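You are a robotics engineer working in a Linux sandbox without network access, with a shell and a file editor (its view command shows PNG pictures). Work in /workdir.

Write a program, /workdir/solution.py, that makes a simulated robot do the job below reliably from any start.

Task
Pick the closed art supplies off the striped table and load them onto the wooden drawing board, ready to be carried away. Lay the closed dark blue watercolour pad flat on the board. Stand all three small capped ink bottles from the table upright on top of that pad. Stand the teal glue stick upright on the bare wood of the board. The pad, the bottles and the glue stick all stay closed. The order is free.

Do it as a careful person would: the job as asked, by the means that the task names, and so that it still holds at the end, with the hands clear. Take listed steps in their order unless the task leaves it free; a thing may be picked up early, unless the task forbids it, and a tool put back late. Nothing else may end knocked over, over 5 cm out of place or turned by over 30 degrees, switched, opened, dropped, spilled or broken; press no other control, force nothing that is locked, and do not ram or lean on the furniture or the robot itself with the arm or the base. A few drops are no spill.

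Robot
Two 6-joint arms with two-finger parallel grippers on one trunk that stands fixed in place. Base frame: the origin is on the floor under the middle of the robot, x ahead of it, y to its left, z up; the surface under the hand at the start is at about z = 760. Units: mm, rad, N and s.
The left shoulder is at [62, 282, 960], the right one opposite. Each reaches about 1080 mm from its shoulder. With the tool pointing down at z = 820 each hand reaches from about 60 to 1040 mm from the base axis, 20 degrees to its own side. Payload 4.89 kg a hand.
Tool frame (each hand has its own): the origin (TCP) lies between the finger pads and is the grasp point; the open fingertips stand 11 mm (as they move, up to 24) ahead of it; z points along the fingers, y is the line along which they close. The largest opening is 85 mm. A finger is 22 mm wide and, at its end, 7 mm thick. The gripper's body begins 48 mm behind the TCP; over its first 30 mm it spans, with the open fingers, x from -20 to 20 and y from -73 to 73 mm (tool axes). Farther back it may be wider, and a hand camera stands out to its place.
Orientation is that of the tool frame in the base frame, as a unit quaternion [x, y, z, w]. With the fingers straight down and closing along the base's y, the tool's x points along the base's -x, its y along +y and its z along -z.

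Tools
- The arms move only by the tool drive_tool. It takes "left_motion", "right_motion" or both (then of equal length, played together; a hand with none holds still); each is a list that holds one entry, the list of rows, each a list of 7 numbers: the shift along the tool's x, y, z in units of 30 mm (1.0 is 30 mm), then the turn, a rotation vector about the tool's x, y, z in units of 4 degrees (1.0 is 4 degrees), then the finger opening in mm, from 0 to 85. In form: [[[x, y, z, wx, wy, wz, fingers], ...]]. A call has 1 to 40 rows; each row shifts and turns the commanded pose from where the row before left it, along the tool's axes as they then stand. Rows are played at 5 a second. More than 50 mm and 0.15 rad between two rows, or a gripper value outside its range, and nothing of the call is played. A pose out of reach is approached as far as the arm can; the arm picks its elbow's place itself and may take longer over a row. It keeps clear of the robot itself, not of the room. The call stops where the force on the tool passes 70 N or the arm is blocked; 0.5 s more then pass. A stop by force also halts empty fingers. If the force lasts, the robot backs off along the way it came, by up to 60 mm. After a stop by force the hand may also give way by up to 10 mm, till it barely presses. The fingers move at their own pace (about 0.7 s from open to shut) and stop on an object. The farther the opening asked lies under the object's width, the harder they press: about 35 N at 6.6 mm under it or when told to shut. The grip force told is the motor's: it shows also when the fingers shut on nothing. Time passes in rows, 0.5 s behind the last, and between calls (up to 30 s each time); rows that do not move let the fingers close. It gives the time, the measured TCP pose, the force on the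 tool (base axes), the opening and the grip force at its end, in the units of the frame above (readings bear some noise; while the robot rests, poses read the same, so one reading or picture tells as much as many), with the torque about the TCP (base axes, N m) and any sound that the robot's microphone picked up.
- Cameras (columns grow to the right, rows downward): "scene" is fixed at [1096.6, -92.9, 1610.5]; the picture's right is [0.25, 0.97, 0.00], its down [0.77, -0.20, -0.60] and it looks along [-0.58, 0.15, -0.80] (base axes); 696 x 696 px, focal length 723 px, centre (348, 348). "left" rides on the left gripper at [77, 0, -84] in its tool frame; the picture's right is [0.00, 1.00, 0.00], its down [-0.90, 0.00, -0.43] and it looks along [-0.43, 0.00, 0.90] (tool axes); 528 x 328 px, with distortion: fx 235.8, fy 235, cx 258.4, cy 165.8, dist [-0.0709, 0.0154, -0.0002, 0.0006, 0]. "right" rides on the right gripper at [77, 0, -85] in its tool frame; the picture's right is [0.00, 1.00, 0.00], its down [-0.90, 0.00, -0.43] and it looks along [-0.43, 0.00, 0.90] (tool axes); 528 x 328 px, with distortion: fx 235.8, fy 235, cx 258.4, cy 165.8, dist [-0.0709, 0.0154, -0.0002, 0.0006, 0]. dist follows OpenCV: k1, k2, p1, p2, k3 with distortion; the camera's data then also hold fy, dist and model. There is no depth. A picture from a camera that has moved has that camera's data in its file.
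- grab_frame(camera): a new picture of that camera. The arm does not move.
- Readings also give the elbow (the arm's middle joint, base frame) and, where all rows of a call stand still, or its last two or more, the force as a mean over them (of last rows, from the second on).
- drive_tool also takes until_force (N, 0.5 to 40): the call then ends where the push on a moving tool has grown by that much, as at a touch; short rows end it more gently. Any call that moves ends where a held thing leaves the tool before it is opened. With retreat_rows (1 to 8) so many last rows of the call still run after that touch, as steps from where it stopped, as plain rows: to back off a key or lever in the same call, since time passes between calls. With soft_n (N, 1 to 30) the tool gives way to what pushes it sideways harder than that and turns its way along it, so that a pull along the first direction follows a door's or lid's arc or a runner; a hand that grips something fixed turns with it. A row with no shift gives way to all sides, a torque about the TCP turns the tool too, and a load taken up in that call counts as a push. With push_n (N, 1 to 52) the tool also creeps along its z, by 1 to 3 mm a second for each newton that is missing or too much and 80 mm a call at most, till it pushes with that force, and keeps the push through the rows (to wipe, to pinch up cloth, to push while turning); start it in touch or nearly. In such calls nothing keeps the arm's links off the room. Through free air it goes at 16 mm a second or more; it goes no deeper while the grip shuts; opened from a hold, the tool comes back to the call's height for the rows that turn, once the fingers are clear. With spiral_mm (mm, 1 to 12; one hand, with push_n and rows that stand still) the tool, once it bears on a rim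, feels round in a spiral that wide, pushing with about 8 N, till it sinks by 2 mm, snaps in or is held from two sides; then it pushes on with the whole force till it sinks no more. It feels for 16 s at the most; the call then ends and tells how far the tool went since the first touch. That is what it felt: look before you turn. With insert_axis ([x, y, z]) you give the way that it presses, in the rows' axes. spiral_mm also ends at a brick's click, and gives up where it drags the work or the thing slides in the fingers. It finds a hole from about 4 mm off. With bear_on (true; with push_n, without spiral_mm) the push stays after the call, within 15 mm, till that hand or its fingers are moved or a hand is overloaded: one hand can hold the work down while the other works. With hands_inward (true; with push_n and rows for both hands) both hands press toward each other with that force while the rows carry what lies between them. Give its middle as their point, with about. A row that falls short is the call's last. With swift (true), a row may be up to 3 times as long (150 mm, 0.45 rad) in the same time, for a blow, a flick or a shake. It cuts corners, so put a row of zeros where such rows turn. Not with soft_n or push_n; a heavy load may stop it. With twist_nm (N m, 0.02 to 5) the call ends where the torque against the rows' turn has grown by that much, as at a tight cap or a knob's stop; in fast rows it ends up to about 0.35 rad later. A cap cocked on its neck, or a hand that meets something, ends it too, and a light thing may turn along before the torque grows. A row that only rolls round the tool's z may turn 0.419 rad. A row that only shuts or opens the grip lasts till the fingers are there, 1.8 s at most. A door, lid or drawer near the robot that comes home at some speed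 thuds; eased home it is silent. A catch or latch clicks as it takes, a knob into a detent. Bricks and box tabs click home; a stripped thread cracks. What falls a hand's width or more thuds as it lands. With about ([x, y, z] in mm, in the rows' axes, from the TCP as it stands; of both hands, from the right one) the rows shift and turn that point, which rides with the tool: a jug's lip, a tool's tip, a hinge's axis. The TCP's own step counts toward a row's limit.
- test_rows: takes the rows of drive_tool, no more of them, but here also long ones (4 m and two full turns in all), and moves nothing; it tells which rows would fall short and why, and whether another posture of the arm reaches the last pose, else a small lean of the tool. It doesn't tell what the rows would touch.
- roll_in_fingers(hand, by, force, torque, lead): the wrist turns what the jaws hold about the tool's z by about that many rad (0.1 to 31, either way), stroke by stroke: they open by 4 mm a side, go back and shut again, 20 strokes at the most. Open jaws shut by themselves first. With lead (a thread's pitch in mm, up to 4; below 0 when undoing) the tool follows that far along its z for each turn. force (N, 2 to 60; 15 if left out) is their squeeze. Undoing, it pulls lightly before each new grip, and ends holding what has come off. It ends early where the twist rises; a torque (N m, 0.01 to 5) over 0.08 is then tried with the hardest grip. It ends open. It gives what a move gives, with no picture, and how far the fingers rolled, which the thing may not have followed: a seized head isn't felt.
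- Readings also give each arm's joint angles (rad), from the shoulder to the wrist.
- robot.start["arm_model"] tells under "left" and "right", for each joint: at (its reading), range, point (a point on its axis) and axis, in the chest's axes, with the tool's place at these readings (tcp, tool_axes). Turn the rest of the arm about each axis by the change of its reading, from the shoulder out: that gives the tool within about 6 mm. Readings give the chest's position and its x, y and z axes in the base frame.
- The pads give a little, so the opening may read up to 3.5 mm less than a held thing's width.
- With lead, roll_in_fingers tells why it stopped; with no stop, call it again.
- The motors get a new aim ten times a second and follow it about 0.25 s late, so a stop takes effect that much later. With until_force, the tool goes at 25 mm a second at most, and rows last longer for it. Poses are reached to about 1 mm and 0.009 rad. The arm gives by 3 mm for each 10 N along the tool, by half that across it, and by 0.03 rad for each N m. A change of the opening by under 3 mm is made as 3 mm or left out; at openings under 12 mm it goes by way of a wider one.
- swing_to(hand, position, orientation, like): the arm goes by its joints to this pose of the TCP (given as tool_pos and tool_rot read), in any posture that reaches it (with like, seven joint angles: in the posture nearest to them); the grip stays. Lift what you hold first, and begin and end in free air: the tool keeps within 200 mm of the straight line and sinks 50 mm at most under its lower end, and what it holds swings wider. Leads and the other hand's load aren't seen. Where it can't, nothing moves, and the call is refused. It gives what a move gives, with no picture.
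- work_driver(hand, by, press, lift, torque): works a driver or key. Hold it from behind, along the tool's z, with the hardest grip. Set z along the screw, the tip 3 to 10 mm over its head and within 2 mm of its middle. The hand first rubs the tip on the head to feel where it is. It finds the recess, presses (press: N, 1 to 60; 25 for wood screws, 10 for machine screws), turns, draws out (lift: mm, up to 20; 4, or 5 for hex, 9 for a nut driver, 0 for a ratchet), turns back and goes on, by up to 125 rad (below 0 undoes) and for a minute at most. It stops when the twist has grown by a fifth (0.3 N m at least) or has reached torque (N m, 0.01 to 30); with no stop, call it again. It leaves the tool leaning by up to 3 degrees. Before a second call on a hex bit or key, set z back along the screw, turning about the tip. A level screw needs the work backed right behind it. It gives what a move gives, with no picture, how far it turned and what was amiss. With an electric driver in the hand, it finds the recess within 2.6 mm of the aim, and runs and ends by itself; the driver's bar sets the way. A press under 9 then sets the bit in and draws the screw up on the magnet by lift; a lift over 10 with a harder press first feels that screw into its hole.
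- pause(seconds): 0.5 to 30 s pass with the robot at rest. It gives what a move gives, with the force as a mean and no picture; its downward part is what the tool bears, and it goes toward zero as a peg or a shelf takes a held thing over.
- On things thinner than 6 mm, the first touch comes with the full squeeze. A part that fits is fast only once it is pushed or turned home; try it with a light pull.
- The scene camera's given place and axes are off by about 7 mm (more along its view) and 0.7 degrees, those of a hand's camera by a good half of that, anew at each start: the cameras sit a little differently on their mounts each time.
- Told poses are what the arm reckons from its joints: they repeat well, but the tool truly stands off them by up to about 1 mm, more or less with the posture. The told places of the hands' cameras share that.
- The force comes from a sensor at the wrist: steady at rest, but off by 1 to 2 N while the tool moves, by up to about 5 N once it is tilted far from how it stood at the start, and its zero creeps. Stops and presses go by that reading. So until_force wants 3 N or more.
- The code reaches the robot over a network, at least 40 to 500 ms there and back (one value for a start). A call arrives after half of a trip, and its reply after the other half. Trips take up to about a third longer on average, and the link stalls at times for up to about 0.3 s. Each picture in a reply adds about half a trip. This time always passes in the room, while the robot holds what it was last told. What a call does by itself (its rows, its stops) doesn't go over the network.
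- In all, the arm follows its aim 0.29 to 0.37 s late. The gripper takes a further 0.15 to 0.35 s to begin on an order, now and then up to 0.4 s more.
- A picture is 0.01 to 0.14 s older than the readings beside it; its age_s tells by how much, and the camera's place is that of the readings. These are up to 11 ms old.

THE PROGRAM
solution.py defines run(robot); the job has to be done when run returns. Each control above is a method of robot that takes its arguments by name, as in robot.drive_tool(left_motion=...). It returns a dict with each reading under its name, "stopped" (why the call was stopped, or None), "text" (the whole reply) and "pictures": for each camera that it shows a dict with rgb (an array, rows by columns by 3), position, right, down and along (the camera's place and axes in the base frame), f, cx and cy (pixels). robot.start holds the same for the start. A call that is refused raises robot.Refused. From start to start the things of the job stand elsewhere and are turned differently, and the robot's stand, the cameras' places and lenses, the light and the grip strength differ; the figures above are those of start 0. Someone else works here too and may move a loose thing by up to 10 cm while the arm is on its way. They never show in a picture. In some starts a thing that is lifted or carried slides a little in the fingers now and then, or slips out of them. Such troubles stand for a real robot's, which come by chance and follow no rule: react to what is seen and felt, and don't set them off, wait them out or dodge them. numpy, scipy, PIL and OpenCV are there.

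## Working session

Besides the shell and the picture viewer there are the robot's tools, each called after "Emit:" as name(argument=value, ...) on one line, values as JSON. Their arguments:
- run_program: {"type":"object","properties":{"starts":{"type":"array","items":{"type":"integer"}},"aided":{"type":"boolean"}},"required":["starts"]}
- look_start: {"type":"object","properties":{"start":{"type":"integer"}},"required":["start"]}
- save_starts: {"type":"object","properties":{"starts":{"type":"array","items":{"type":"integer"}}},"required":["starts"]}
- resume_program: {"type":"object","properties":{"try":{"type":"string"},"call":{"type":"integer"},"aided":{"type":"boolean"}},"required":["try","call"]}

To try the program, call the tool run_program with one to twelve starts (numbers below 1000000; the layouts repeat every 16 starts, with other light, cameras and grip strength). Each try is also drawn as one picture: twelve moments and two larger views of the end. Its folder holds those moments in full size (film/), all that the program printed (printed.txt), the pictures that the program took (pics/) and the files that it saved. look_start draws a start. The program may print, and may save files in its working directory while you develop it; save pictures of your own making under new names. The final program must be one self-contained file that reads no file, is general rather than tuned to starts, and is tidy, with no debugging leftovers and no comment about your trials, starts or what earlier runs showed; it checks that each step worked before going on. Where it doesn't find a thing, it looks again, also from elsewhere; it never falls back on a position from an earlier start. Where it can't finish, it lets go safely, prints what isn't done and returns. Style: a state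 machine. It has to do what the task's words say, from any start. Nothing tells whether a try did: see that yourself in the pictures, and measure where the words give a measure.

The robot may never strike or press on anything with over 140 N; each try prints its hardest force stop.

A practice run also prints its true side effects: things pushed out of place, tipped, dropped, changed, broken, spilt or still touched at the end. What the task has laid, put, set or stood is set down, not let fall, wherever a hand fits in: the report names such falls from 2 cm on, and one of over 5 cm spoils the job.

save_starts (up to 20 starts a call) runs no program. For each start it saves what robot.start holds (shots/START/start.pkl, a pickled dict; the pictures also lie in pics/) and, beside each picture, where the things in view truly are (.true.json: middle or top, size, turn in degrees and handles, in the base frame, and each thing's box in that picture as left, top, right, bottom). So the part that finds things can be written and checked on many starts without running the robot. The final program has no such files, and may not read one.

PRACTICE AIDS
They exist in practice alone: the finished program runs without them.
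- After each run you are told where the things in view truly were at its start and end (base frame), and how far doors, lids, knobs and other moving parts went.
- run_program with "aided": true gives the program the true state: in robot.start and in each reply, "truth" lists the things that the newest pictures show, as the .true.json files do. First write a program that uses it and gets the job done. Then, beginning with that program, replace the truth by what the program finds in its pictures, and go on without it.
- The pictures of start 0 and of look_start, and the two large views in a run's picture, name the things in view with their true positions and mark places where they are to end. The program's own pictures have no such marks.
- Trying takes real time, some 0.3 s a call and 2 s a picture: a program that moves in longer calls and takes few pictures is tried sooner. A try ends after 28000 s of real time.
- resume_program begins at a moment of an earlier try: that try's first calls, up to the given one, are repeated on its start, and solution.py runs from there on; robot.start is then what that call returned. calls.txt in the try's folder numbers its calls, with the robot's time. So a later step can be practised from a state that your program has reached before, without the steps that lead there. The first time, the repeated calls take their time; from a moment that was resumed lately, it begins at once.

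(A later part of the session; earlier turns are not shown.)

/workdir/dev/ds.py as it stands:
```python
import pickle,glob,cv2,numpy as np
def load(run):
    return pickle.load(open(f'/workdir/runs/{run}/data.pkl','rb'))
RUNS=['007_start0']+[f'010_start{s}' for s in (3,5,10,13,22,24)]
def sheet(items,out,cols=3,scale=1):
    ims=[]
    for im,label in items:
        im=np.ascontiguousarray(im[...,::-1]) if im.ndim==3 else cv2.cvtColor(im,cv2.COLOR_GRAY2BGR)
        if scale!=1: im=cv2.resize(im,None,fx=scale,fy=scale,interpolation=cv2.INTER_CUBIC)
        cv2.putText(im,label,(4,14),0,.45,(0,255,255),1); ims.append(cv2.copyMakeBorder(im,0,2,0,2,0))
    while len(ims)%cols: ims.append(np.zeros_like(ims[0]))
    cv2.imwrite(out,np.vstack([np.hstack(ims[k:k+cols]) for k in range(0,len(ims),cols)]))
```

Emit:
run_program(starts=[96,97,98,100,102,103,104,105,107,108,110,111], aided=true)

```text
start 96: the program ran to its end; ended at 7 s after 9 calls; force stops 0; side effects: none; picture: runs/011_start96/film.png
truly, at the start (base frame, mm): small watercolour block middle [515.0, -100.0, 765.0], turned 0.0 degrees; drawing board middle [655.0, 258.0, 763.0], turned 85.0 degrees; red ink bottle middle [570.0, -260.0, 791.0], turned -90.0 degrees; green ink bottle middle [680.0, -300.0, 791.0], turned -90.0 degrees; blue ink bottle middle [700.0, 0.0, 791.0], turned -90.0 degrees; glue stick middle [849.0, 287.0, 808.0], turned 36.0 degrees; lid middle [680.0, -300.0, 818.0], turned -90.0 degrees; lid middle [570.0, -260.0, 818.0], turned -90.0 degrees; mixing dish middle [795.0, -410.0, 767.0], turned -87.0 degrees; mixing flap middle [840.0, -215.0, 772.0], turned to 180.0 degrees (shut 0.0, open 180.0); lid middle [700.0, 0.0, 818.0], turned -90.0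 degrees; small watercolour block cover middle [515.0, -102.0, 772.0], turned to -0.0 degrees (shut 0.0, open 180.0); paper towel middle [820.0, -145.0, 760.0], its own corners [[767.0, -64.0, 761.0], [740.0, -201.0, 760.0], [873.0, -227.0, 760.0], [899.0, -89.0, 761.0]], 0% lying open; pearl green pan middle [910.0, -253.0, 767.0], turned -90.0 degrees; pearl blue pan middle [910.0, -237.0, 767.0], turned -90.0 degrees; silver pan middle [910.0, -221.0, 767.0], turned -90.0 degrees
truly, at the end (base frame, mm): small watercolour block middle [515.0, -100.0, 765.0], turned 0.0 degrees; drawing board middle [655.0, 258.0, 763.0], turned 85.0 degrees; red ink bottle middle [570.0, -260.0, 791.0], turned -90.0 degrees; green ink bottle middle [680.0, -300.0, 791.0], turned -90.0 degrees; blue ink bottle middle [700.0, 0.0, 791.0], turned -90.0 degrees; glue stick middle [849.0, 287.0, 808.0], turned 36.0 degrees; lid middle [700.0, 0.0, 818.0], turned -90.0 degrees; paper towel middle [820.0, -145.0, 760.0], its own corners [[767.0, -64.0, 761.0], [740.0, -201.0, 760.0], [873.0, -227.0, 760.0], [899.0, -89.0, 761.0]], 0% lying open; flower painting middle [893.0, 30.0, 761.0], its own corners [[814.0, 112.0, 762.0], [825.0, -57.0, 763.0], [970.0, -50.0, 762.0], [964.0, 115.0, 762.0]], 0% lying open; bronze pan middle [911.0, -125.0, 767.0], turned -90.0 degrees; copper pan middle [911.0, -141.0, 767.0], turned -90.0 degrees; olive pan middle [933.0, -125.0, 767.0], turned -90.0 degrees; deep gold pan middle [911.0, -157.0, 767.0], turned -90.0 degrees; sap green pan middle [933.0, -141.0, 767.0], turned -90.0 degrees; mixing flap middle [840.0, -215.0, 772.0], turned to 180.0 degrees (shut 0.0, open 180.0); pearl pink pan middle [911.0, -173.0, 767.0], turned -90.0 degrees
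truly, parts that move: mixing flap turns from 0 (shut) to 180 (open) degrees: 180 at the start, 180 to 180 on the way, 180 at the end; small watercolour block cover turns from 0 (shut) to 180 (open) degrees: -0 at the start, -0 to -0 on the way, -0 at the end

start 97: the program ran to its end; ended at 9 s after 9 calls; force stops 0; side effects: none; picture: runs/011_start97/film.png
truly, at the start (base frame, mm): small watercolour block middle [465.0, -69.0, 765.0], turned 100.0 degrees; drawing board middle [541.0, 288.0, 763.0], turned 86.0 degrees; red ink bottle middle [520.0, -260.0, 791.0], turned -90.0 degrees; green ink bottle middle [630.0, -300.0, 791.0], turned -90.0 degrees; blue ink bottle middle [650.0, 0.0, 791.0], turned -90.0 degrees; glue stick middle [782.0, 174.0, 808.0], turned 10.0 degrees; lid middle [520.0, -260.0, 818.0], turned -90.0 degrees; lid middle [630.0, -300.0, 818.0], turned -90.0 degrees; small watercolour block cover middle [466.0, -69.0, 772.0], turned to -0.0 degrees (shut 0.0, open 180.0); lid middle [650.0, 0.0, 818.0], turned -90.0 degrees; blank sheet middle [775.0, 590.0, 760.0], its own corners [[695.0, 667.0, 761.0], [706.0, 502.0, 761.0], [856.0, 513.0, 761.0], [844.0, 677.0, 761.0]], 0% lying open; paper towel middle [770.0, -145.0, 760.0], its own corners [[717.0, -64.0, 761.0], [690.0, -201.0, 760.0], [823.0, -227.0, 760.0], [849.0, -89.0, 761.0]], 0% lying open; mixing flap middle [790.0, -215.0, 772.0], turned to 180.0 degrees (shut 0.0, open 180.0); mixing dish middle [745.0, -410.0, 767.0], turned -87.0 degrees; sketching pencil middle [990.0, 453.0, 764.0], turned 4.0 degrees; round brush middle [1000.0, 344.0, 764.0], turned -2.0 degrees
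truly, at the end (base frame, mm): small watercolour block middle [465.0, -69.0, 765.0], turned 100.0 degrees; drawing board middle [541.0, 288.0, 763.0], turned 86.0 degrees; red ink bottle middle [520.0, -260.0, 791.0], turned -90.0 degrees; green ink bottle middle [630.0, -300.0, 791.0], turned -90.0 degrees; blue ink bottle middle [650.0, 0.0, 791.0], turned -90.0 degrees; glue stick middle [782.0, 174.0, 808.0], turned 10.0 degrees; lid middle [650.0, 0.0, 818.0], turned -90.0 degrees; flower painting middle [843.0, 30.0, 761.0], its own corners [[764.0, 112.0, 762.0], [775.0, -57.0, 763.0], [920.0, -50.0, 762.0], [914.0, 115.0, 762.0]], 0% lying open; bronze pan middle [861.0, -125.0, 767.0], turned -90.0 degrees; copper pan middle [861.0, -141.0, 767.0], turned -90.0 degrees; olive pan middle [883.0, -125.0, 767.0], turned -90.0 degrees; paper towel middle [770.0, -145.0, 760.0], its own corners [[717.0, -64.0, 761.0], [690.0, -201.0, 760.0], [823.0, -227.0, 760.0], [849.0, -89.0, 761.0]], 0% lying open; sap green pan middle [883.0, -141.0, 767.0], turned -90.0 degrees; deep gold pan middle [861.0, -157.0, 767.0], turned -90.0 degrees; rinsing jar middle [995.0, 11.0, 820.0], turned -86.0 degrees; black pan middle [912.0, -125.0, 767.0], turned -90.0 degrees
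truly, parts that move: small watercolour block cover turns from 0 (shut) to 180 (open) degrees: -0 at the start, -0 to -0 on the way, -0 at the end; mixing flap turns from 0 (shut) to 180 (open) degrees: 180 at the start, 180 to 180 on the way, 180 at the end

start 98: the program ran to its end; ended at 9 s after 9 calls; force stops 0; side effects: none; picture: runs/011_start98/film.png
truly, at the start (base frame, mm): small watercolour block middle [547.0, -52.0, 765.0], turned 104.0 degrees; drawing board middle [581.0, 289.0, 763.0], turned 0.0 degrees; red ink bottle middle [570.0, -210.0, 791.0], turned -90.0 degrees; green ink bottle middle [680.0, -250.0, 791.0], turned -90.0 degrees; blue ink bottle middle [700.0, 50.0, 791.0], turned -90.0 degrees; glue stick middle [852.0, 463.0, 808.0], turned 36.0 degrees; lid middle [570.0, -210.0, 818.0], turned -90.0 degrees; lid middle [680.0, -250.0, 818.0], turned -90.0 degrees; lid middle [700.0, 50.0, 818.0], turned -90.0 degrees; small watercolour block cover middle [548.0, -52.0, 772.0], turned to -0.0 degrees (shut 0.0, open 180.0); paper towel middle [820.0, -95.0, 760.0], its own corners [[767.0, -14.0, 761.0], [740.0, -151.0, 760.0], [873.0, -177.0, 760.0], [899.0, -39.0, 761.0]], 0% lying open; flower painting middle [893.0, 80.0, 761.0], its own corners [[814.0, 162.0, 762.0], [825.0, -7.0, 763.0], [970.0, 0.0, 762.0], [964.0, 165.0, 762.0]], 0% lying open; mixing flap middle [840.0, -165.0, 772.0], turned to 180.0 degrees (shut 0.0, open 180.0); kneaded eraser middle [1014.0, 258.0, 766.0]; blank sheet middle [825.0, 640.0, 760.0], its own corners [[745.0, 717.0, 761.0], [756.0, 552.0, 761.0], [906.0, 563.0, 761.0], [894.0, 727.0, 761.0]], 0% lying open
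truly, at the end (base frame, mm): small watercolour block middle [547.0, -52.0, 765.0], turned 104.0 degrees; drawing board middle [581.0, 289.0, 763.0], turned 0.0 degrees; red ink bottle middle [570.0, -210.0, 791.0], turned -90.0 degrees; green ink bottle middle [680.0, -250.0, 791.0], turned -90.0 degrees; blue ink bottle middle [700.0, 50.0, 791.0], turned -90.0 degrees; glue stick middle [852.0, 463.0, 808.0], turned 36.0 degrees; lid middle [700.0, 50.0, 818.0], turned -90.0 degrees; paper towel middle [820.0, -95.0, 760.0], its own corners [[767.0, -14.0, 761.0], [740.0, -151.0, 760.0], [873.0, -177.0, 760.0], [899.0, -39.0, 761.0]], 0% lying open; bronze pan middle [911.0, -75.0, 767.0], turned -90.0 degrees; mixing flap middle [840.0, -165.0, 772.0], turned to 180.0 degrees (shut 0.0, open 180.0); copper pan middle [911.0, -91.0, 767.0], turned -90.0 degrees; deep gold pan middle [911.0, -107.0, 767.0], turned -90.0 degrees; olive pan middle [933.0, -75.0, 767.0], turned -90.0 degrees; pearl pink pan middle [911.0, -123.0, 767.0], turned -90.0 degrees; sap green pan middle [933.0, -91.0, 767.0], turned -90.0 degrees; forest green pan middle [933.0, -107.0, 767.0], turned -90.0 degrees
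truly, parts that move: small watercolour block cover turns from 0 (shut) to 180 (open) degrees: -0 at the start, -0 to -0 on the way, -0 at the end; mixing flap turns from 0 (shut) to 180 (open) degrees: 180 at the start, 180 to 180 on the way, 180 at the end

start 100: the program ran to its end; ended at 8 s after 9 calls; force stops 0; side effects: none; picture: runs/011_start100/film.png
truly, at the start (base frame, mm): small watercolour block middle [537.0, -45.0, 765.0], turned -114.0 degrees; drawing board middle [734.0, 279.0, 763.0], turned -175.0 degrees; red ink bottle middle [570.0, -260.0, 791.0], turned -90.0 degrees; green ink bottle middle [680.0, -300.0, 791.0], turned -90.0 degrees; blue ink bottle middle [700.0, 0.0, 791.0], turned -90.0 degrees; glue stick middle [955.0, 204.0, 808.0], turned -16.0 degrees; lid middle [680.0, -300.0, 818.0], turned -90.0 degrees; lid middle [570.0, -260.0, 818.0], turned -90.0 degrees; mixing flap middle [840.0, -215.0, 772.0], turned to 180.0 degrees (shut 0.0, open 180.0); lid middle [700.0, 0.0, 818.0], turned -90.0 degrees; paper towel middle [820.0, -145.0, 760.0], its own corners [[767.0, -64.0, 761.0], [740.0, -201.0, 760.0], [873.0, -227.0, 760.0], [899.0, -89.0, 761.0]], 0% lying open; small watercolour block cover middle [536.0, -45.0, 772.0], turned to -0.0 degrees (shut 0.0, open 180.0); mixing dish middle [795.0, -410.0, 767.0], turned -87.0 degrees; silver pan middle [910.0, -221.0, 767.0], turned -90.0 degrees; bright gold pan middle [911.0, -205.0, 767.0], turned -90.0 degrees; pearl blue pan middle [910.0, -237.0, 767.0], turned -90.0 degrees
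truly, at the end (base frame, mm): small watercolour block middle [537.0, -45.0, 765.0], turned -114.0 degrees; drawing board middle [734.0, 279.0, 763.0], turned -175.0 degrees; red ink bottle middle [570.0, -260.0, 791.0], turned -90.0 degrees; green ink bottle middle [680.0, -300.0, 791.0], turned -90.0 degrees; blue ink bottle middle [700.0, 0.0, 791.0], turned -90.0 degrees; glue stick middle [955.0, 204.0, 808.0], turned -16.0 degrees; lid middle [700.0, 0.0, 818.0], turned -90.0 degrees; paper towel middle [820.0, -145.0, 760.0], its own corners [[767.0, -64.0, 761.0], [740.0, -201.0, 760.0], [873.0, -227.0, 760.0], [899.0, -89.0, 761.0]], 0% lying open; flower painting middle [893.0, 30.0, 761.0], its own corners [[814.0, 112.0, 762.0], [825.0, -57.0, 763.0], [970.0, -50.0, 762.0], [964.0, 115.0, 762.0]], 0% lying open; bronze pan middle [911.0, -125.0, 767.0], turned -90.0 degrees; copper pan middle [911.0, -141.0, 767.0], turned -90.0 degrees; olive pan middle [933.0, -125.0, 767.0], turned -90.0 degrees; deep gold pan middle [911.0, -157.0, 767.0], turned -90.0 degrees; sap green pan middle [933.0, -141.0, 767.0], turned -90.0 degrees; mixing flap middle [840.0, -215.0, 772.0], turned to 180.0 degrees (shut 0.0, open 180.0); pearl pink pan middle [911.0, -173.0, 767.0], turned -90.0 degrees
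truly, parts that move: mixing flap turns from 0 (shut) to 180 (open) degrees: 180 at the start, 180 to 180 on the way, 180 at the end; small watercolour block cover turns from 0 (shut) to 180 (open) degrees: -0 at the start, -0 to -0 on the way, -0 at the end

start 102: the program ran to its end; ended at 9 s after 9 calls; force stops 0; side effects: none; picture: runs/011_start102/film.png
truly, at the start (base frame, mm): small watercolour block middle [498.0, -98.0, 765.0], turned 176.0 degrees; drawing board middle [597.0, 287.0, 763.0], turned -100.0 degrees; red ink bottle middle [520.0, -210.0, 791.0], turned -90.0 degrees; green ink bottle middle [630.0, -250.0, 791.0], turned -90.0 degrees; blue ink bottle middle [650.0, 50.0, 791.0], turned -90.0 degrees; glue stick middle [868.0, 232.0, 808.0], turned -132.0 degrees; lid middle [520.0, -210.0, 818.0], turned -90.0 degrees; lid middle [630.0, -250.0, 818.0], turned -90.0 degrees; small watercolour block cover middle [498.0, -97.0, 772.0], turned to -0.0 degrees (shut 0.0, open 180.0); lid middle [650.0, 50.0, 818.0], turned -90.0 degrees; mixing dish middle [745.0, -360.0, 767.0], turned -87.0 degrees; mixing flap middle [790.0, -165.0, 772.0], turned to 180.0 degrees (shut 0.0, open 180.0); flower painting middle [843.0, 80.0, 761.0], its own corners [[764.0, 162.0, 762.0], [775.0, -7.0, 763.0], [920.0, 0.0, 762.0], [914.0, 165.0, 762.0]], 0% lying open; paper towel middle [770.0, -95.0, 760.0], its own corners [[717.0, -14.0, 761.0], [690.0, -151.0, 760.0], [823.0, -177.0, 760.0], [849.0, -39.0, 761.0]], 0% lying open
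truly, at the end (base frame, mm): small watercolour block middle [498.0, -98.0, 765.0], turned 176.0 degrees; drawing board middle [597.0, 287.0, 763.0], turned -100.0 degrees; red ink bottle middle [520.0, -210.0, 791.0], turned -90.0 degrees; green ink bottle middle [630.0, -250.0, 791.0], turned -90.0 degrees; blue ink bottle middle [650.0, 50.0, 791.0], turned -90.0 degrees; glue stick middle [868.0, 232.0, 808.0], turned -132.0 degrees; lid middle [650.0, 50.0, 818.0], turned -90.0 degrees; bronze pan middle [861.0, -75.0, 767.0], turned -90.0 degrees; copper pan middle [861.0, -91.0, 767.0], turned -90.0 degrees; paper towel middle [770.0, -95.0, 760.0], its own corners [[717.0, -14.0, 761.0], [690.0, -151.0, 760.0], [823.0, -177.0, 760.0], [849.0, -39.0, 761.0]], 0% lying open; olive pan middle [883.0, -75.0, 767.0], turned -90.0 degrees; deep gold pan middle [861.0, -107.0, 767.0], turned -90.0 degrees; sap green pan middle [883.0, -91.0, 767.0], turned -90.0 degrees; pearl pink pan middle [861.0, -123.0, 767.0], turned -90.0 degrees; forest green pan middle [883.0, -107.0, 767.0], turned -90.0 degrees; mixing flap middle [790.0, -165.0, 772.0], turned to 180.0 degrees (shut 0.0, open 180.0)
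truly, parts that move: small watercolour block cover turns from 0 (shut) to 180 (open) degrees: -0 at the start, -0 to -0 on the way, -0 at the end; mixing flap turns from 0 (shut) to 180 (open) degrees: 180 at the start, 180 to 180 on the way, 180 at the end

start 103: the program ran to its end; ended at 10 s after 9 calls; force stops 0; side effects: none; picture: runs/011_start103/film.png
truly, at the start (base frame, mm): small watercolour block middle [507.0, -18.0, 765.0], turned 179.0 degrees; drawing board middle [550.0, 266.0, 763.0], turned -172.0 degrees; red ink bottle middle [520.0, -260.0, 791.0], turned -90.0 degrees; green ink bottle middle [630.0, -300.0, 791.0], turned -90.0 degrees; blue ink bottle middle [650.0, 0.0, 791.0], turned -90.0 degrees; glue stick middle [1012.0, 150.0, 808.0], turned 19.0 degrees; lid middle [520.0, -260.0, 818.0], turned -90.0 degrees; lid middle [630.0, -300.0, 818.0], turned -90.0 degrees; lid middle [650.0, 0.0, 818.0], turned -90.0 degrees; small watercolour block cover middle [507.0, -17.0, 772.0], turned to -0.0 degrees (shut 0.0, open 180.0); paper towel middle [770.0, -145.0, 760.0], its own corners [[717.0, -64.0, 761.0], [690.0, -201.0, 760.0], [823.0, -227.0, 760.0], [849.0, -89.0, 761.0]], 0% lying open; mixing flap middle [790.0, -215.0, 772.0], turned to 180.0 degrees (shut 0.0, open 180.0); mixing dish middle [745.0, -410.0, 767.0], turned -87.0 degrees; pearl pink pan middle [861.0, -173.0, 767.0], turned -90.0 degrees; deep gold pan middle [861.0, -157.0, 767.0], turned -90.0 degrees; pale gold pan middle [861.0, -189.0, 767.0], turned -90.0 degrees
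truly, at the end (base frame, mm): small watercolour block middle [507.0, -18.0, 765.0], turned 179.0 degrees; drawing board middle [550.0, 266.0, 763.0], turned -172.0 degrees; red ink bottle middle [520.0, -260.0, 791.0], turned -90.0 degrees; green ink bottle middle [630.0, -300.0, 791.0], turned -90.0 degrees; blue ink bottle middle [650.0, 0.0, 791.0], turned -90.0 degrees; glue stick middle [1012.0, 150.0, 808.0], turned 19.0 degrees; lid middle [650.0, 0.0, 818.0], turned -90.0 degrees; flower painting middle [843.0, 30.0, 761.0], its own corners [[764.0, 112.0, 762.0], [775.0, -57.0, 763.0], [920.0, -50.0, 762.0], [914.0, 115.0, 762.0]], 0% lying open; bronze pan middle [861.0, -125.0, 767.0], turned -90.0 degrees; copper pan middle [861.0, -141.0, 767.0], turned -90.0 degrees; olive pan middle [883.0, -125.0, 767.0], turned -90.0 degrees; paper towel middle [770.0, -145.0, 760.0], its own corners [[717.0, -64.0, 761.0], [690.0, -201.0, 760.0], [823.0, -227.0, 760.0], [849.0, -89.0, 761.0]], 0% lying open; sap green pan middle [883.0, -141.0, 767.0], turned -90.0 degrees; deep gold pan middle [861.0, -157.0, 767.0], turned -90.0 degrees; rinsing jar middle [995.0, 11.0, 820.0], turned -86.0 degrees; black pan middle [912.0, -125.0, 767.0], turned -90.0 degrees
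truly, parts that move: small watercolour block cover turns from 0 (shut) to 180 (open) degrees: -0 at the start, -0 to -0 on the way, -0 at the end; mixing flap turns from 0 (shut) to 180 (open) degrees: 180 at the start, 180 to 180 on the way, 180 at the end

start 104: the program ran to its end; ended at 9 s after 9 calls; force stops 0; side effects: none; picture: runs/011_start104/film.png
truly, at the start (base frame, mm): small watercolour block middle [532.0, -125.0, 765.0], turned 27.0 degrees; drawing board middle [622.0, 275.0, 763.0], turned 3.0 degrees; red ink bottle middle [570.0, -260.0, 791.0], turned -90.0 degrees; green ink bottle middle [680.0, -300.0, 791.0], turned -90.0 degrees; blue ink bottle middle [700.0, 0.0, 791.0], turned -90.0 degrees; glue stick middle [767.0, -17.0, 808.0], turned 9.0 degrees; lid middle [570.0, -260.0, 818.0], turned -90.0 degrees; lid middle [680.0, -300.0, 818.0], turned -90.0 degrees; small watercolour block cover middle [533.0, -126.0, 772.0], turned to -0.0 degrees (shut 0.0, open 180.0); lid middle [700.0, 0.0, 818.0], turned -90.0 degrees; mixing dish middle [795.0, -410.0, 767.0], turned -87.0 degrees; mixing flap middle [840.0, -215.0, 772.0], turned to 180.0 degrees (shut 0.0, open 180.0); paper towel middle [820.0, -145.0, 760.0], its own corners [[767.0, -64.0, 761.0], [740.0, -201.0, 760.0], [873.0, -227.0, 760.0], [899.0, -89.0, 761.0]], 0% lying open
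truly, at the end (base frame, mm): small watercolour block middle [532.0, -125.0, 765.0], turned 27.0 degrees; drawing board middle [622.0, 275.0, 763.0], turned 3.0 degrees; red ink bottle middle [570.0, -260.0, 791.0], turned -90.0 degrees; green ink bottle middle [680.0, -300.0, 791.0], turned -90.0 degrees; blue ink bottle middle [700.0, 0.0, 791.0], turned -90.0 degrees; glue stick middle [767.0, -17.0, 808.0], turned 9.0 degrees; lid middle [700.0, 0.0, 818.0], turned -90.0 degrees; paper towel middle [820.0, -145.0, 760.0], its own corners [[767.0, -64.0, 761.0], [740.0, -201.0, 760.0], [873.0, -227.0, 760.0], [899.0, -89.0, 761.0]], 0% lying open; flower painting middle [893.0, 30.0, 761.0], its own corners [[814.0, 112.0, 762.0], [825.0, -57.0, 763.0], [970.0, -50.0, 762.0], [964.0, 115.0, 762.0]], 0% lying open; bronze pan middle [911.0, -125.0, 767.0], turned -90.0 degrees; copper pan middle [911.0, -141.0, 767.0], turned -90.0 degrees; olive pan middle [933.0, -125.0, 767.0], turned -90.0 degrees; deep gold pan middle [911.0, -157.0, 767.0], turned -90.0 degrees; sap green pan middle [933.0, -141.0, 767.0], turned -90.0 degrees; mixing flap middle [840.0, -215.0, 772.0], turned to 180.0 degrees (shut 0.0, open 180.0); pearl pink pan middle [911.0, -173.0, 767.0], turned -90.0 degrees
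truly, parts that move: small watercolour block cover turns from 0 (shut) to 180 (open) degrees: -0 at the start, -0 to -0 on the way, -0 at the end; mixing flap turns from 0 (shut) to 180 (open) degrees: 180 at the start, 180 to 180 on the way, 180 at the end

start 105: the program ran to its end; ended at 8 s after 9 calls; force stops 0; side effects: none; picture: runs/011_start105/film.png
truly, at the start (base frame, mm): small watercolour block middle [486.0, -62.0, 765.0], turned 0.0 degrees; drawing board middle [576.0, 184.0, 763.0], turned -178.0 degrees; red ink bottle middle [520.0, -260.0, 791.0], turned -90.0 degrees; green ink bottle middle [630.0, -300.0, 791.0], turned -90.0 degrees; blue ink bottle middle [650.0, 0.0, 791.0], turned -90.0 degrees; glue stick middle [828.0, 245.0, 808.0], turned 166.0 degrees; lid middle [630.0, -300.0, 818.0], turned -90.0 degrees; lid middle [520.0, -260.0, 818.0], turned -90.0 degrees; lid middle [650.0, 0.0, 818.0], turned -90.0 degrees; mixing dish middle [745.0, -410.0, 767.0], turned -87.0 degrees; mixing flap middle [790.0, -215.0, 772.0], turned to 180.0 degrees (shut 0.0, open 180.0); paper towel middle [770.0, -145.0, 760.0], its own corners [[717.0, -64.0, 761.0], [690.0, -201.0, 760.0], [823.0, -227.0, 760.0], [849.0, -89.0, 761.0]], 0% lying open; small watercolour block cover middle [486.0, -64.0, 772.0], turned to -0.0 degrees (shut 0.0, open 180.0); pearl green pan middle [860.0, -253.0, 767.0], turned -90.0 degrees; pearl blue pan middle [860.0, -237.0, 767.0], turned -90.0 degrees; silver pan middle [860.0, -221.0, 767.0], turned -90.0 degrees
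truly, at the end (base frame, mm): drawing board middle [576.0, 184.0, 763.0], turned -178.0 degrees; blue ink bottle middle [650.0, 0.0, 791.0], turned -90.0 degrees; glue stick middle [828.0, 245.0, 808.0], turned 166.0 degrees; lid middle [650.0, 0.0, 818.0], turned -90.0 degrees; flower painting middle [843.0, 30.0, 761.0], its own corners [[764.0, 112.0, 762.0], [775.0, -57.0, 763.0], [920.0, -50.0, 762.0], [914.0, 115.0, 762.0]], 0% lying open; bronze pan middle [861.0, -125.0, 767.0], turned -90.0 degrees; copper pan middle [861.0, -141.0, 767.0], turned -90.0 degrees; olive pan middle [883.0, -125.0, 767.0], turned -90.0 degrees; paper towel middle [770.0, -145.0, 760.0], its own corners [[717.0, -64.0, 761.0], [690.0, -201.0, 760.0], [823.0, -227.0, 760.0], [849.0, -89.0, 761.0]], 0% lying open; sap green pan middle [883.0, -141.0, 767.0], turned -90.0 degrees; deep gold pan middle [861.0, -157.0, 767.0], turned -90.0 degrees; rinsing jar middle [995.0, 11.0, 820.0], turned -86.0 degrees; black pan middle [912.0, -125.0, 767.0], turned -90.0 degrees; forest green pan middle [883.0, -157.0, 767.0], turned -90.0 degrees; pearl pink pan middle [861.0, -173.0, 767.0], turned -90.0 degrees; empty pan middle [912.0, -141.0, 767.0], turned -90.0 degrees
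truly, parts that move: mixing flap turns from 0 (shut) to 180 (open) degrees: 180 at the start, 180 to 180 on the way, 180 at the end; small watercolour block cover turns from 0 (shut) to 180 (open) degrees: -0 at the start, -0 to -0 on the way, -0 at the end

start 107: the program ran to its end; ended at 8 s after 9 calls; force stops 0; side effects: none; picture: runs/011_start107/film.png
truly, at the start (base frame, mm): small watercolour block middle [491.0, -134.0, 765.0], turned 116.0 degrees; drawing board middle [539.0, 240.0, 763.0], turned -101.0 degrees; red ink bottle middle [520.0, -310.0, 791.0], turned -90.0 degrees; green ink bottle middle [630.0, -350.0, 791.0], turned -90.0 degrees; blue ink bottle middle [650.0, -50.0, 791.0], turned -90.0 degrees; glue stick middle [769.0, 245.0, 808.0], turned 110.0 degrees; lid middle [630.0, -350.0, 818.0], turned -90.0 degrees; lid middle [520.0, -310.0, 818.0], turned -90.0 degrees; mixing dish middle [745.0, -460.0, 767.0], turned -87.0 degrees; mixing flap middle [790.0, -265.0, 772.0], turned to 180.0 degrees (shut 0.0, open 180.0); lid middle [650.0, -50.0, 818.0], turned -90.0 degrees; pearl green pan middle [860.0, -303.0, 767.0], turned -90.0 degrees; paper towel middle [770.0, -195.0, 760.0], its own corners [[717.0, -114.0, 761.0], [690.0, -251.0, 760.0], [823.0, -277.0, 760.0], [849.0, -139.0, 761.0]], 0% lying open; pearl blue pan middle [860.0, -287.0, 767.0], turned -90.0 degrees; mint pan middle [882.0, -351.0, 767.0], turned -90.0 degrees; lime pan middle [882.0, -335.0, 767.0], turned -90.0 degrees
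truly, at the end (base frame, mm): small watercolour block middle [491.0, -134.0, 765.0], turned 116.0 degrees; drawing board middle [539.0, 240.0, 763.0], turned -101.0 degrees; green ink bottle middle [630.0, -350.0, 791.0], turned -90.0 degrees; blue ink bottle middle [650.0, -50.0, 791.0], turned -90.0 degrees; glue stick middle [769.0, 245.0, 808.0], turned 110.0 degrees; lid middle [650.0, -50.0, 818.0], turned -90.0 degrees; flower painting middle [843.0, -20.0, 761.0], its own corners [[764.0, 62.0, 762.0], [775.0, -107.0, 763.0], [920.0, -100.0, 762.0], [914.0, 65.0, 762.0]], 0% lying open; rinsing jar middle [995.0, -39.0, 820.0], turned -86.0 degrees; sketching pencil middle [990.0, 403.0, 764.0], turned 4.0 degrees; bronze pan middle [861.0, -175.0, 767.0], turned -90.0 degrees; mop brush middle [1000.0, 337.0, 766.0], turned 3.0 degrees; olive pan middle [883.0, -175.0, 767.0], turned -90.0 degrees; copper pan middle [861.0, -191.0, 767.0], turned -90.0 degrees; paper towel middle [770.0, -195.0, 760.0], its own corners [[717.0, -114.0, 761.0], [690.0, -251.0, 760.0], [823.0, -277.0, 760.0], [849.0, -139.0, 761.0]], 0% lying open; sap green pan middle [883.0, -191.0, 767.0], turned -90.0 degrees; round brush middle [1000.0, 294.0, 764.0], turned -2.0 degrees
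truly, parts that move: mixing flap turns from 0 (shut) to 180 (open) degrees: 180 at the start, 180 to 180 on the way, 180 at the end; small watercolour block cover turns from 0 (shut) to 180 (open) degrees: -0 at the start, -0 to -0 on the way, -0 at the end

start 108: the program ran to its end; ended at 8 s after 9 calls; force stops 0; side effects: none; picture: runs/011_start108/film.png
truly, at the start (base frame, mm): small watercolour block middle [592.0, -99.0, 765.0], turned -91.0 degrees; drawing board middle [608.0, 329.0, 763.0], turned 179.0 degrees; red ink bottle middle [570.0, -260.0, 791.0], turned -90.0 degrees; green ink bottle middle [680.0, -300.0, 791.0], turned -90.0 degrees; blue ink bottle middle [700.0, 0.0, 791.0], turned -90.0 degrees; glue stick middle [900.0, 133.0, 808.0], turned -6.0 degrees; lid middle [680.0, -300.0, 818.0], turned -90.0 degrees; lid middle [570.0, -260.0, 818.0], turned -90.0 degrees; small watercolour block cover middle [590.0, -99.0, 772.0], turned to -0.0 degrees (shut 0.0, open 180.0); mixing flap middle [840.0, -215.0, 772.0], turned to 180.0 degrees (shut 0.0, open 180.0); lid middle [700.0, 0.0, 818.0], turned -90.0 degrees; mixing dish middle [795.0, -410.0, 767.0], turned -87.0 degrees; paper towel middle [820.0, -145.0, 760.0], its own corners [[767.0, -64.0, 761.0], [740.0, -201.0, 760.0], [873.0, -227.0, 760.0], [899.0, -89.0, 761.0]], 0% lying open; pearl green pan middle [910.0, -253.0, 767.0], turned -90.0 degrees; pearl blue pan middle [910.0, -237.0, 767.0], turned -90.0 degrees; silver pan middle [910.0, -221.0, 767.0], turned -90.0 degrees
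truly, at the end (base frame, mm): small watercolour block middle [592.0, -99.0, 765.0], turned -91.0 degrees; drawing board middle [608.0, 329.0, 763.0], turned 179.0 degrees; red ink bottle middle [570.0, -260.0, 791.0], turned -90.0 degrees; green ink bottle middle [680.0, -300.0, 791.0], turned -90.0 degrees; blue ink bottle middle [700.0, 0.0, 791.0], turned -90.0 degrees; glue stick middle [900.0, 133.0, 808.0], turned -6.0 degrees; lid middle [700.0, 0.0, 818.0], turned -90.0 degrees; paper towel middle [820.0, -145.0, 760.0], its own corners [[767.0, -64.0, 761.0], [740.0, -201.0, 760.0], [873.0, -227.0, 760.0], [899.0, -89.0, 761.0]], 0% lying open; flower painting middle [893.0, 30.0, 761.0], its own corners [[814.0, 112.0, 762.0], [825.0, -57.0, 763.0], [970.0, -50.0, 762.0], [964.0, 115.0, 762.0]], 0% lying open; bronze pan middle [911.0, -125.0, 767.0], turned -90.0 degrees; copper pan middle [911.0, -141.0, 767.0], turned -90.0 degrees; olive pan middle [933.0, -125.0, 767.0], turned -90.0 degrees; deep gold pan middle [911.0, -157.0, 767.0], turned -90.0 degrees; sap green pan middle [933.0, -141.0, 767.0], turned -90.0 degrees; mixing flap middle [840.0, -215.0, 772.0], turned to 180.0 degrees (shut 0.0, open 180.0); pearl pink pan middle [911.0, -173.0, 767.0], turned -90.0 degrees
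truly, parts that move: small watercolour block cover turns from 0 (shut) to 180 (open) degrees: -0 at the start, -0 to -0 on the way, -0 at the end; mixing flap turns from 0 (shut) to 180 (open) degrees: 180 at the start, 180 to 180 on the way, 180 at the end

start 110: the program ran to its end; ended at 10 s after 9 calls; force stops 0; side effects: none; picture: runs/011_start110/film.png
truly, at the start (base frame, mm): small watercolour block middle [540.0, -46.0, 765.0], turned -41.0 degrees; drawing board middle [632.0, 322.0, 763.0], turned -171.0 degrees; red ink bottle middle [570.0, -260.0, 791.0], turned -90.0 degrees; green ink bottle middle [680.0, -300.0, 791.0], turned -90.0 degrees; blue ink bottle middle [700.0, 0.0, 791.0], turned -90.0 degrees; glue stick middle [976.0, 273.0, 808.0], turned -23.0 degrees; lid middle [570.0, -260.0, 818.0], turned -90.0 degrees; small watercolour block cover middle [539.0, -47.0, 772.0], turned to -0.0 degrees (shut 0.0, open 180.0); lid middle [700.0, 0.0, 818.0], turned -90.0 degrees; lid middle [680.0, -300.0, 818.0], turned -90.0 degrees; paper towel middle [820.0, -145.0, 760.0], its own corners [[767.0, -64.0, 761.0], [740.0, -201.0, 760.0], [873.0, -227.0, 760.0], [899.0, -89.0, 761.0]], 0% lying open; mixing flap middle [840.0, -215.0, 772.0], turned to 180.0 degrees (shut 0.0, open 180.0)
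truly, at the end (base frame, mm): small watercolour block middle [540.0, -46.0, 765.0], turned -41.0 degrees; drawing board middle [632.0, 322.0, 763.0], turned -171.0 degrees; red ink bottle middle [570.0, -260.0, 791.0], turned -90.0 degrees; green ink bottle middle [680.0, -300.0, 791.0], turned -90.0 degrees; blue ink bottle middle [700.0, 0.0, 791.0], turned -90.0 degrees; glue stick middle [976.0, 273.0, 808.0], turned -23.0 degrees; lid middle [700.0, 0.0, 818.0], turned -90.0 degrees; paper towel middle [820.0, -145.0, 760.0], its own corners [[767.0, -64.0, 761.0], [740.0, -201.0, 760.0], [873.0, -227.0, 760.0], [899.0, -89.0, 761.0]], 0% lying open; flower painting middle [893.0, 30.0, 761.0], its own corners [[814.0, 112.0, 762.0], [825.0, -57.0, 763.0], [970.0, -50.0, 762.0], [964.0, 115.0, 762.0]], 0% lying open; bronze pan middle [911.0, -125.0, 767.0], turned -90.0 degrees; copper pan middle [911.0, -141.0, 767.0], turned -90.0 degrees; olive pan middle [933.0, -125.0, 767.0], turned -90.0 degrees; deep gold pan middle [911.0, -157.0, 767.0], turned -90.0 degrees; sap green pan middle [933.0, -141.0, 767.0], turned -90.0 degrees; mixing flap middle [840.0, -215.0, 772.0], turned to 180.0 degrees (shut 0.0, open 180.0); pearl pink pan middle [911.0, -173.0, 767.0], turned -90.0 degrees
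truly, parts that move: small watercolour block cover turns from 0 (shut) to 180 (open) degrees: -0 at the start, -0 to -0 on the way, -0 at the end; mixing flap turns from 0 (shut) to 180 (open) degrees: 180 at the start, 180 to 180 on the way, 180 at the end

start 111: the program ran to its end; ended at 9 s after 9 calls; force stops 0; side effects: none; picture: runs/011_start111/film.png
truly, at the start (base frame, mm): small watercolour block middle [539.0, -43.0, 765.0], turned 170.0 degrees; drawing board middle [574.0, 332.0, 763.0], turned 79.0 degrees; red ink bottle middle [570.0, -210.0, 791.0], turned -90.0 degrees; green ink bottle middle [680.0, -250.0, 791.0], turned -90.0 degrees; blue ink bottle middle [700.0, 50.0, 791.0], turned -90.0 degrees; glue stick middle [899.0, 263.0, 808.0], turned -24.0 degrees; lid middle [570.0, -210.0, 818.0], turned -90.0 degrees; lid middle [680.0, -250.0, 818.0], turned -90.0 degrees; lid middle [700.0, 50.0, 818.0], turned -90.0 degrees; small watercolour block cover middle [539.0, -42.0, 772.0], turned to -0.0 degrees (shut 0.0, open 180.0); flower painting middle [893.0, 80.0, 761.0], its own corners [[814.0, 162.0, 762.0], [825.0, -7.0, 763.0], [970.0, 0.0, 762.0], [964.0, 165.0, 762.0]], 0% lying open; mixing dish middle [795.0, -360.0, 767.0], turned -87.0 degrees; mixing flap middle [840.0, -165.0, 772.0], turned to 180.0 degrees (shut 0.0, open 180.0); paper towel middle [820.0, -95.0, 760.0], its own corners [[767.0, -14.0, 761.0], [740.0, -151.0, 760.0], [873.0, -177.0, 760.0], [899.0, -39.0, 761.0]], 0% lying open
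truly, at the end (base frame, mm): small watercolour block middle [539.0, -43.0, 765.0], turned 170.0 degrees; drawing board middle [574.0, 332.0, 763.0], turned 79.0 degrees; red ink bottle middle [570.0, -210.0, 791.0], turned -90.0 degrees; green ink bottle middle [680.0, -250.0, 791.0], turned -90.0 degrees; blue ink bottle middle [700.0, 50.0, 791.0], turned -90.0 degrees; glue stick middle [899.0, 263.0, 808.0], turned -24.0 degrees; lid middle [700.0, 50.0, 818.0], turned -90.0 degrees; paper towel middle [820.0, -95.0, 760.0], its own corners [[767.0, -14.0, 761.0], [740.0, -151.0, 760.0], [873.0, -177.0, 760.0], [899.0, -39.0, 761.0]], 0% lying open; bronze pan middle [911.0, -75.0, 767.0], turned -90.0 degrees; mixing flap middle [840.0, -165.0, 772.0], turned to 180.0 degrees (shut 0.0, open 180.0); copper pan middle [911.0, -91.0, 767.0], turned -90.0 degrees; deep gold pan middle [911.0, -107.0, 767.0], turned -90.0 degrees; olive pan middle [933.0, -75.0, 767.0], turned -90.0 degrees; pearl pink pan middle [911.0, -123.0, 767.0], turned -90.0 degrees; sap green pan middle [933.0, -91.0, 767.0], turned -90.0 degrees; forest green pan middle [933.0, -107.0, 767.0], turned -90.0 degrees
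truly, parts that move: small watercolour block cover turns from 0 (shut) to 180 (open) degrees: -0 at the start, -0 to -0 on the way, -0 at the end; mixing flap turns from 0 (shut) to 180 (open) degrees: 180 at the start, 180 to 180 on the way, 180 at the end
```

```bash
cd /workdir/dev && cat >> ds.py <<'EOF'
SURV=[f'011_start{s}' for s in (96,97,98,100,102,103,104,105,107,108,110,111)]
EOF
python -c "
from ds import *
it=[]
for r in ['011_start103','011_start104']:
    d=load(r); it+=[(x['pic']['rgb'],r[4:]+x['tag']+' '+x['cam']) for x in d]
sheet(it,'/tmp/a.png',3)
it=[]
for r in SURV:
    d=load(r); it+=[(x['pic']['rgb'],r[4:]+x['tag']+' '+x['cam']) for x in d[2:3]]
sheet(it,'/tmp/b.png',3)
"
```

```text
(no output)
```

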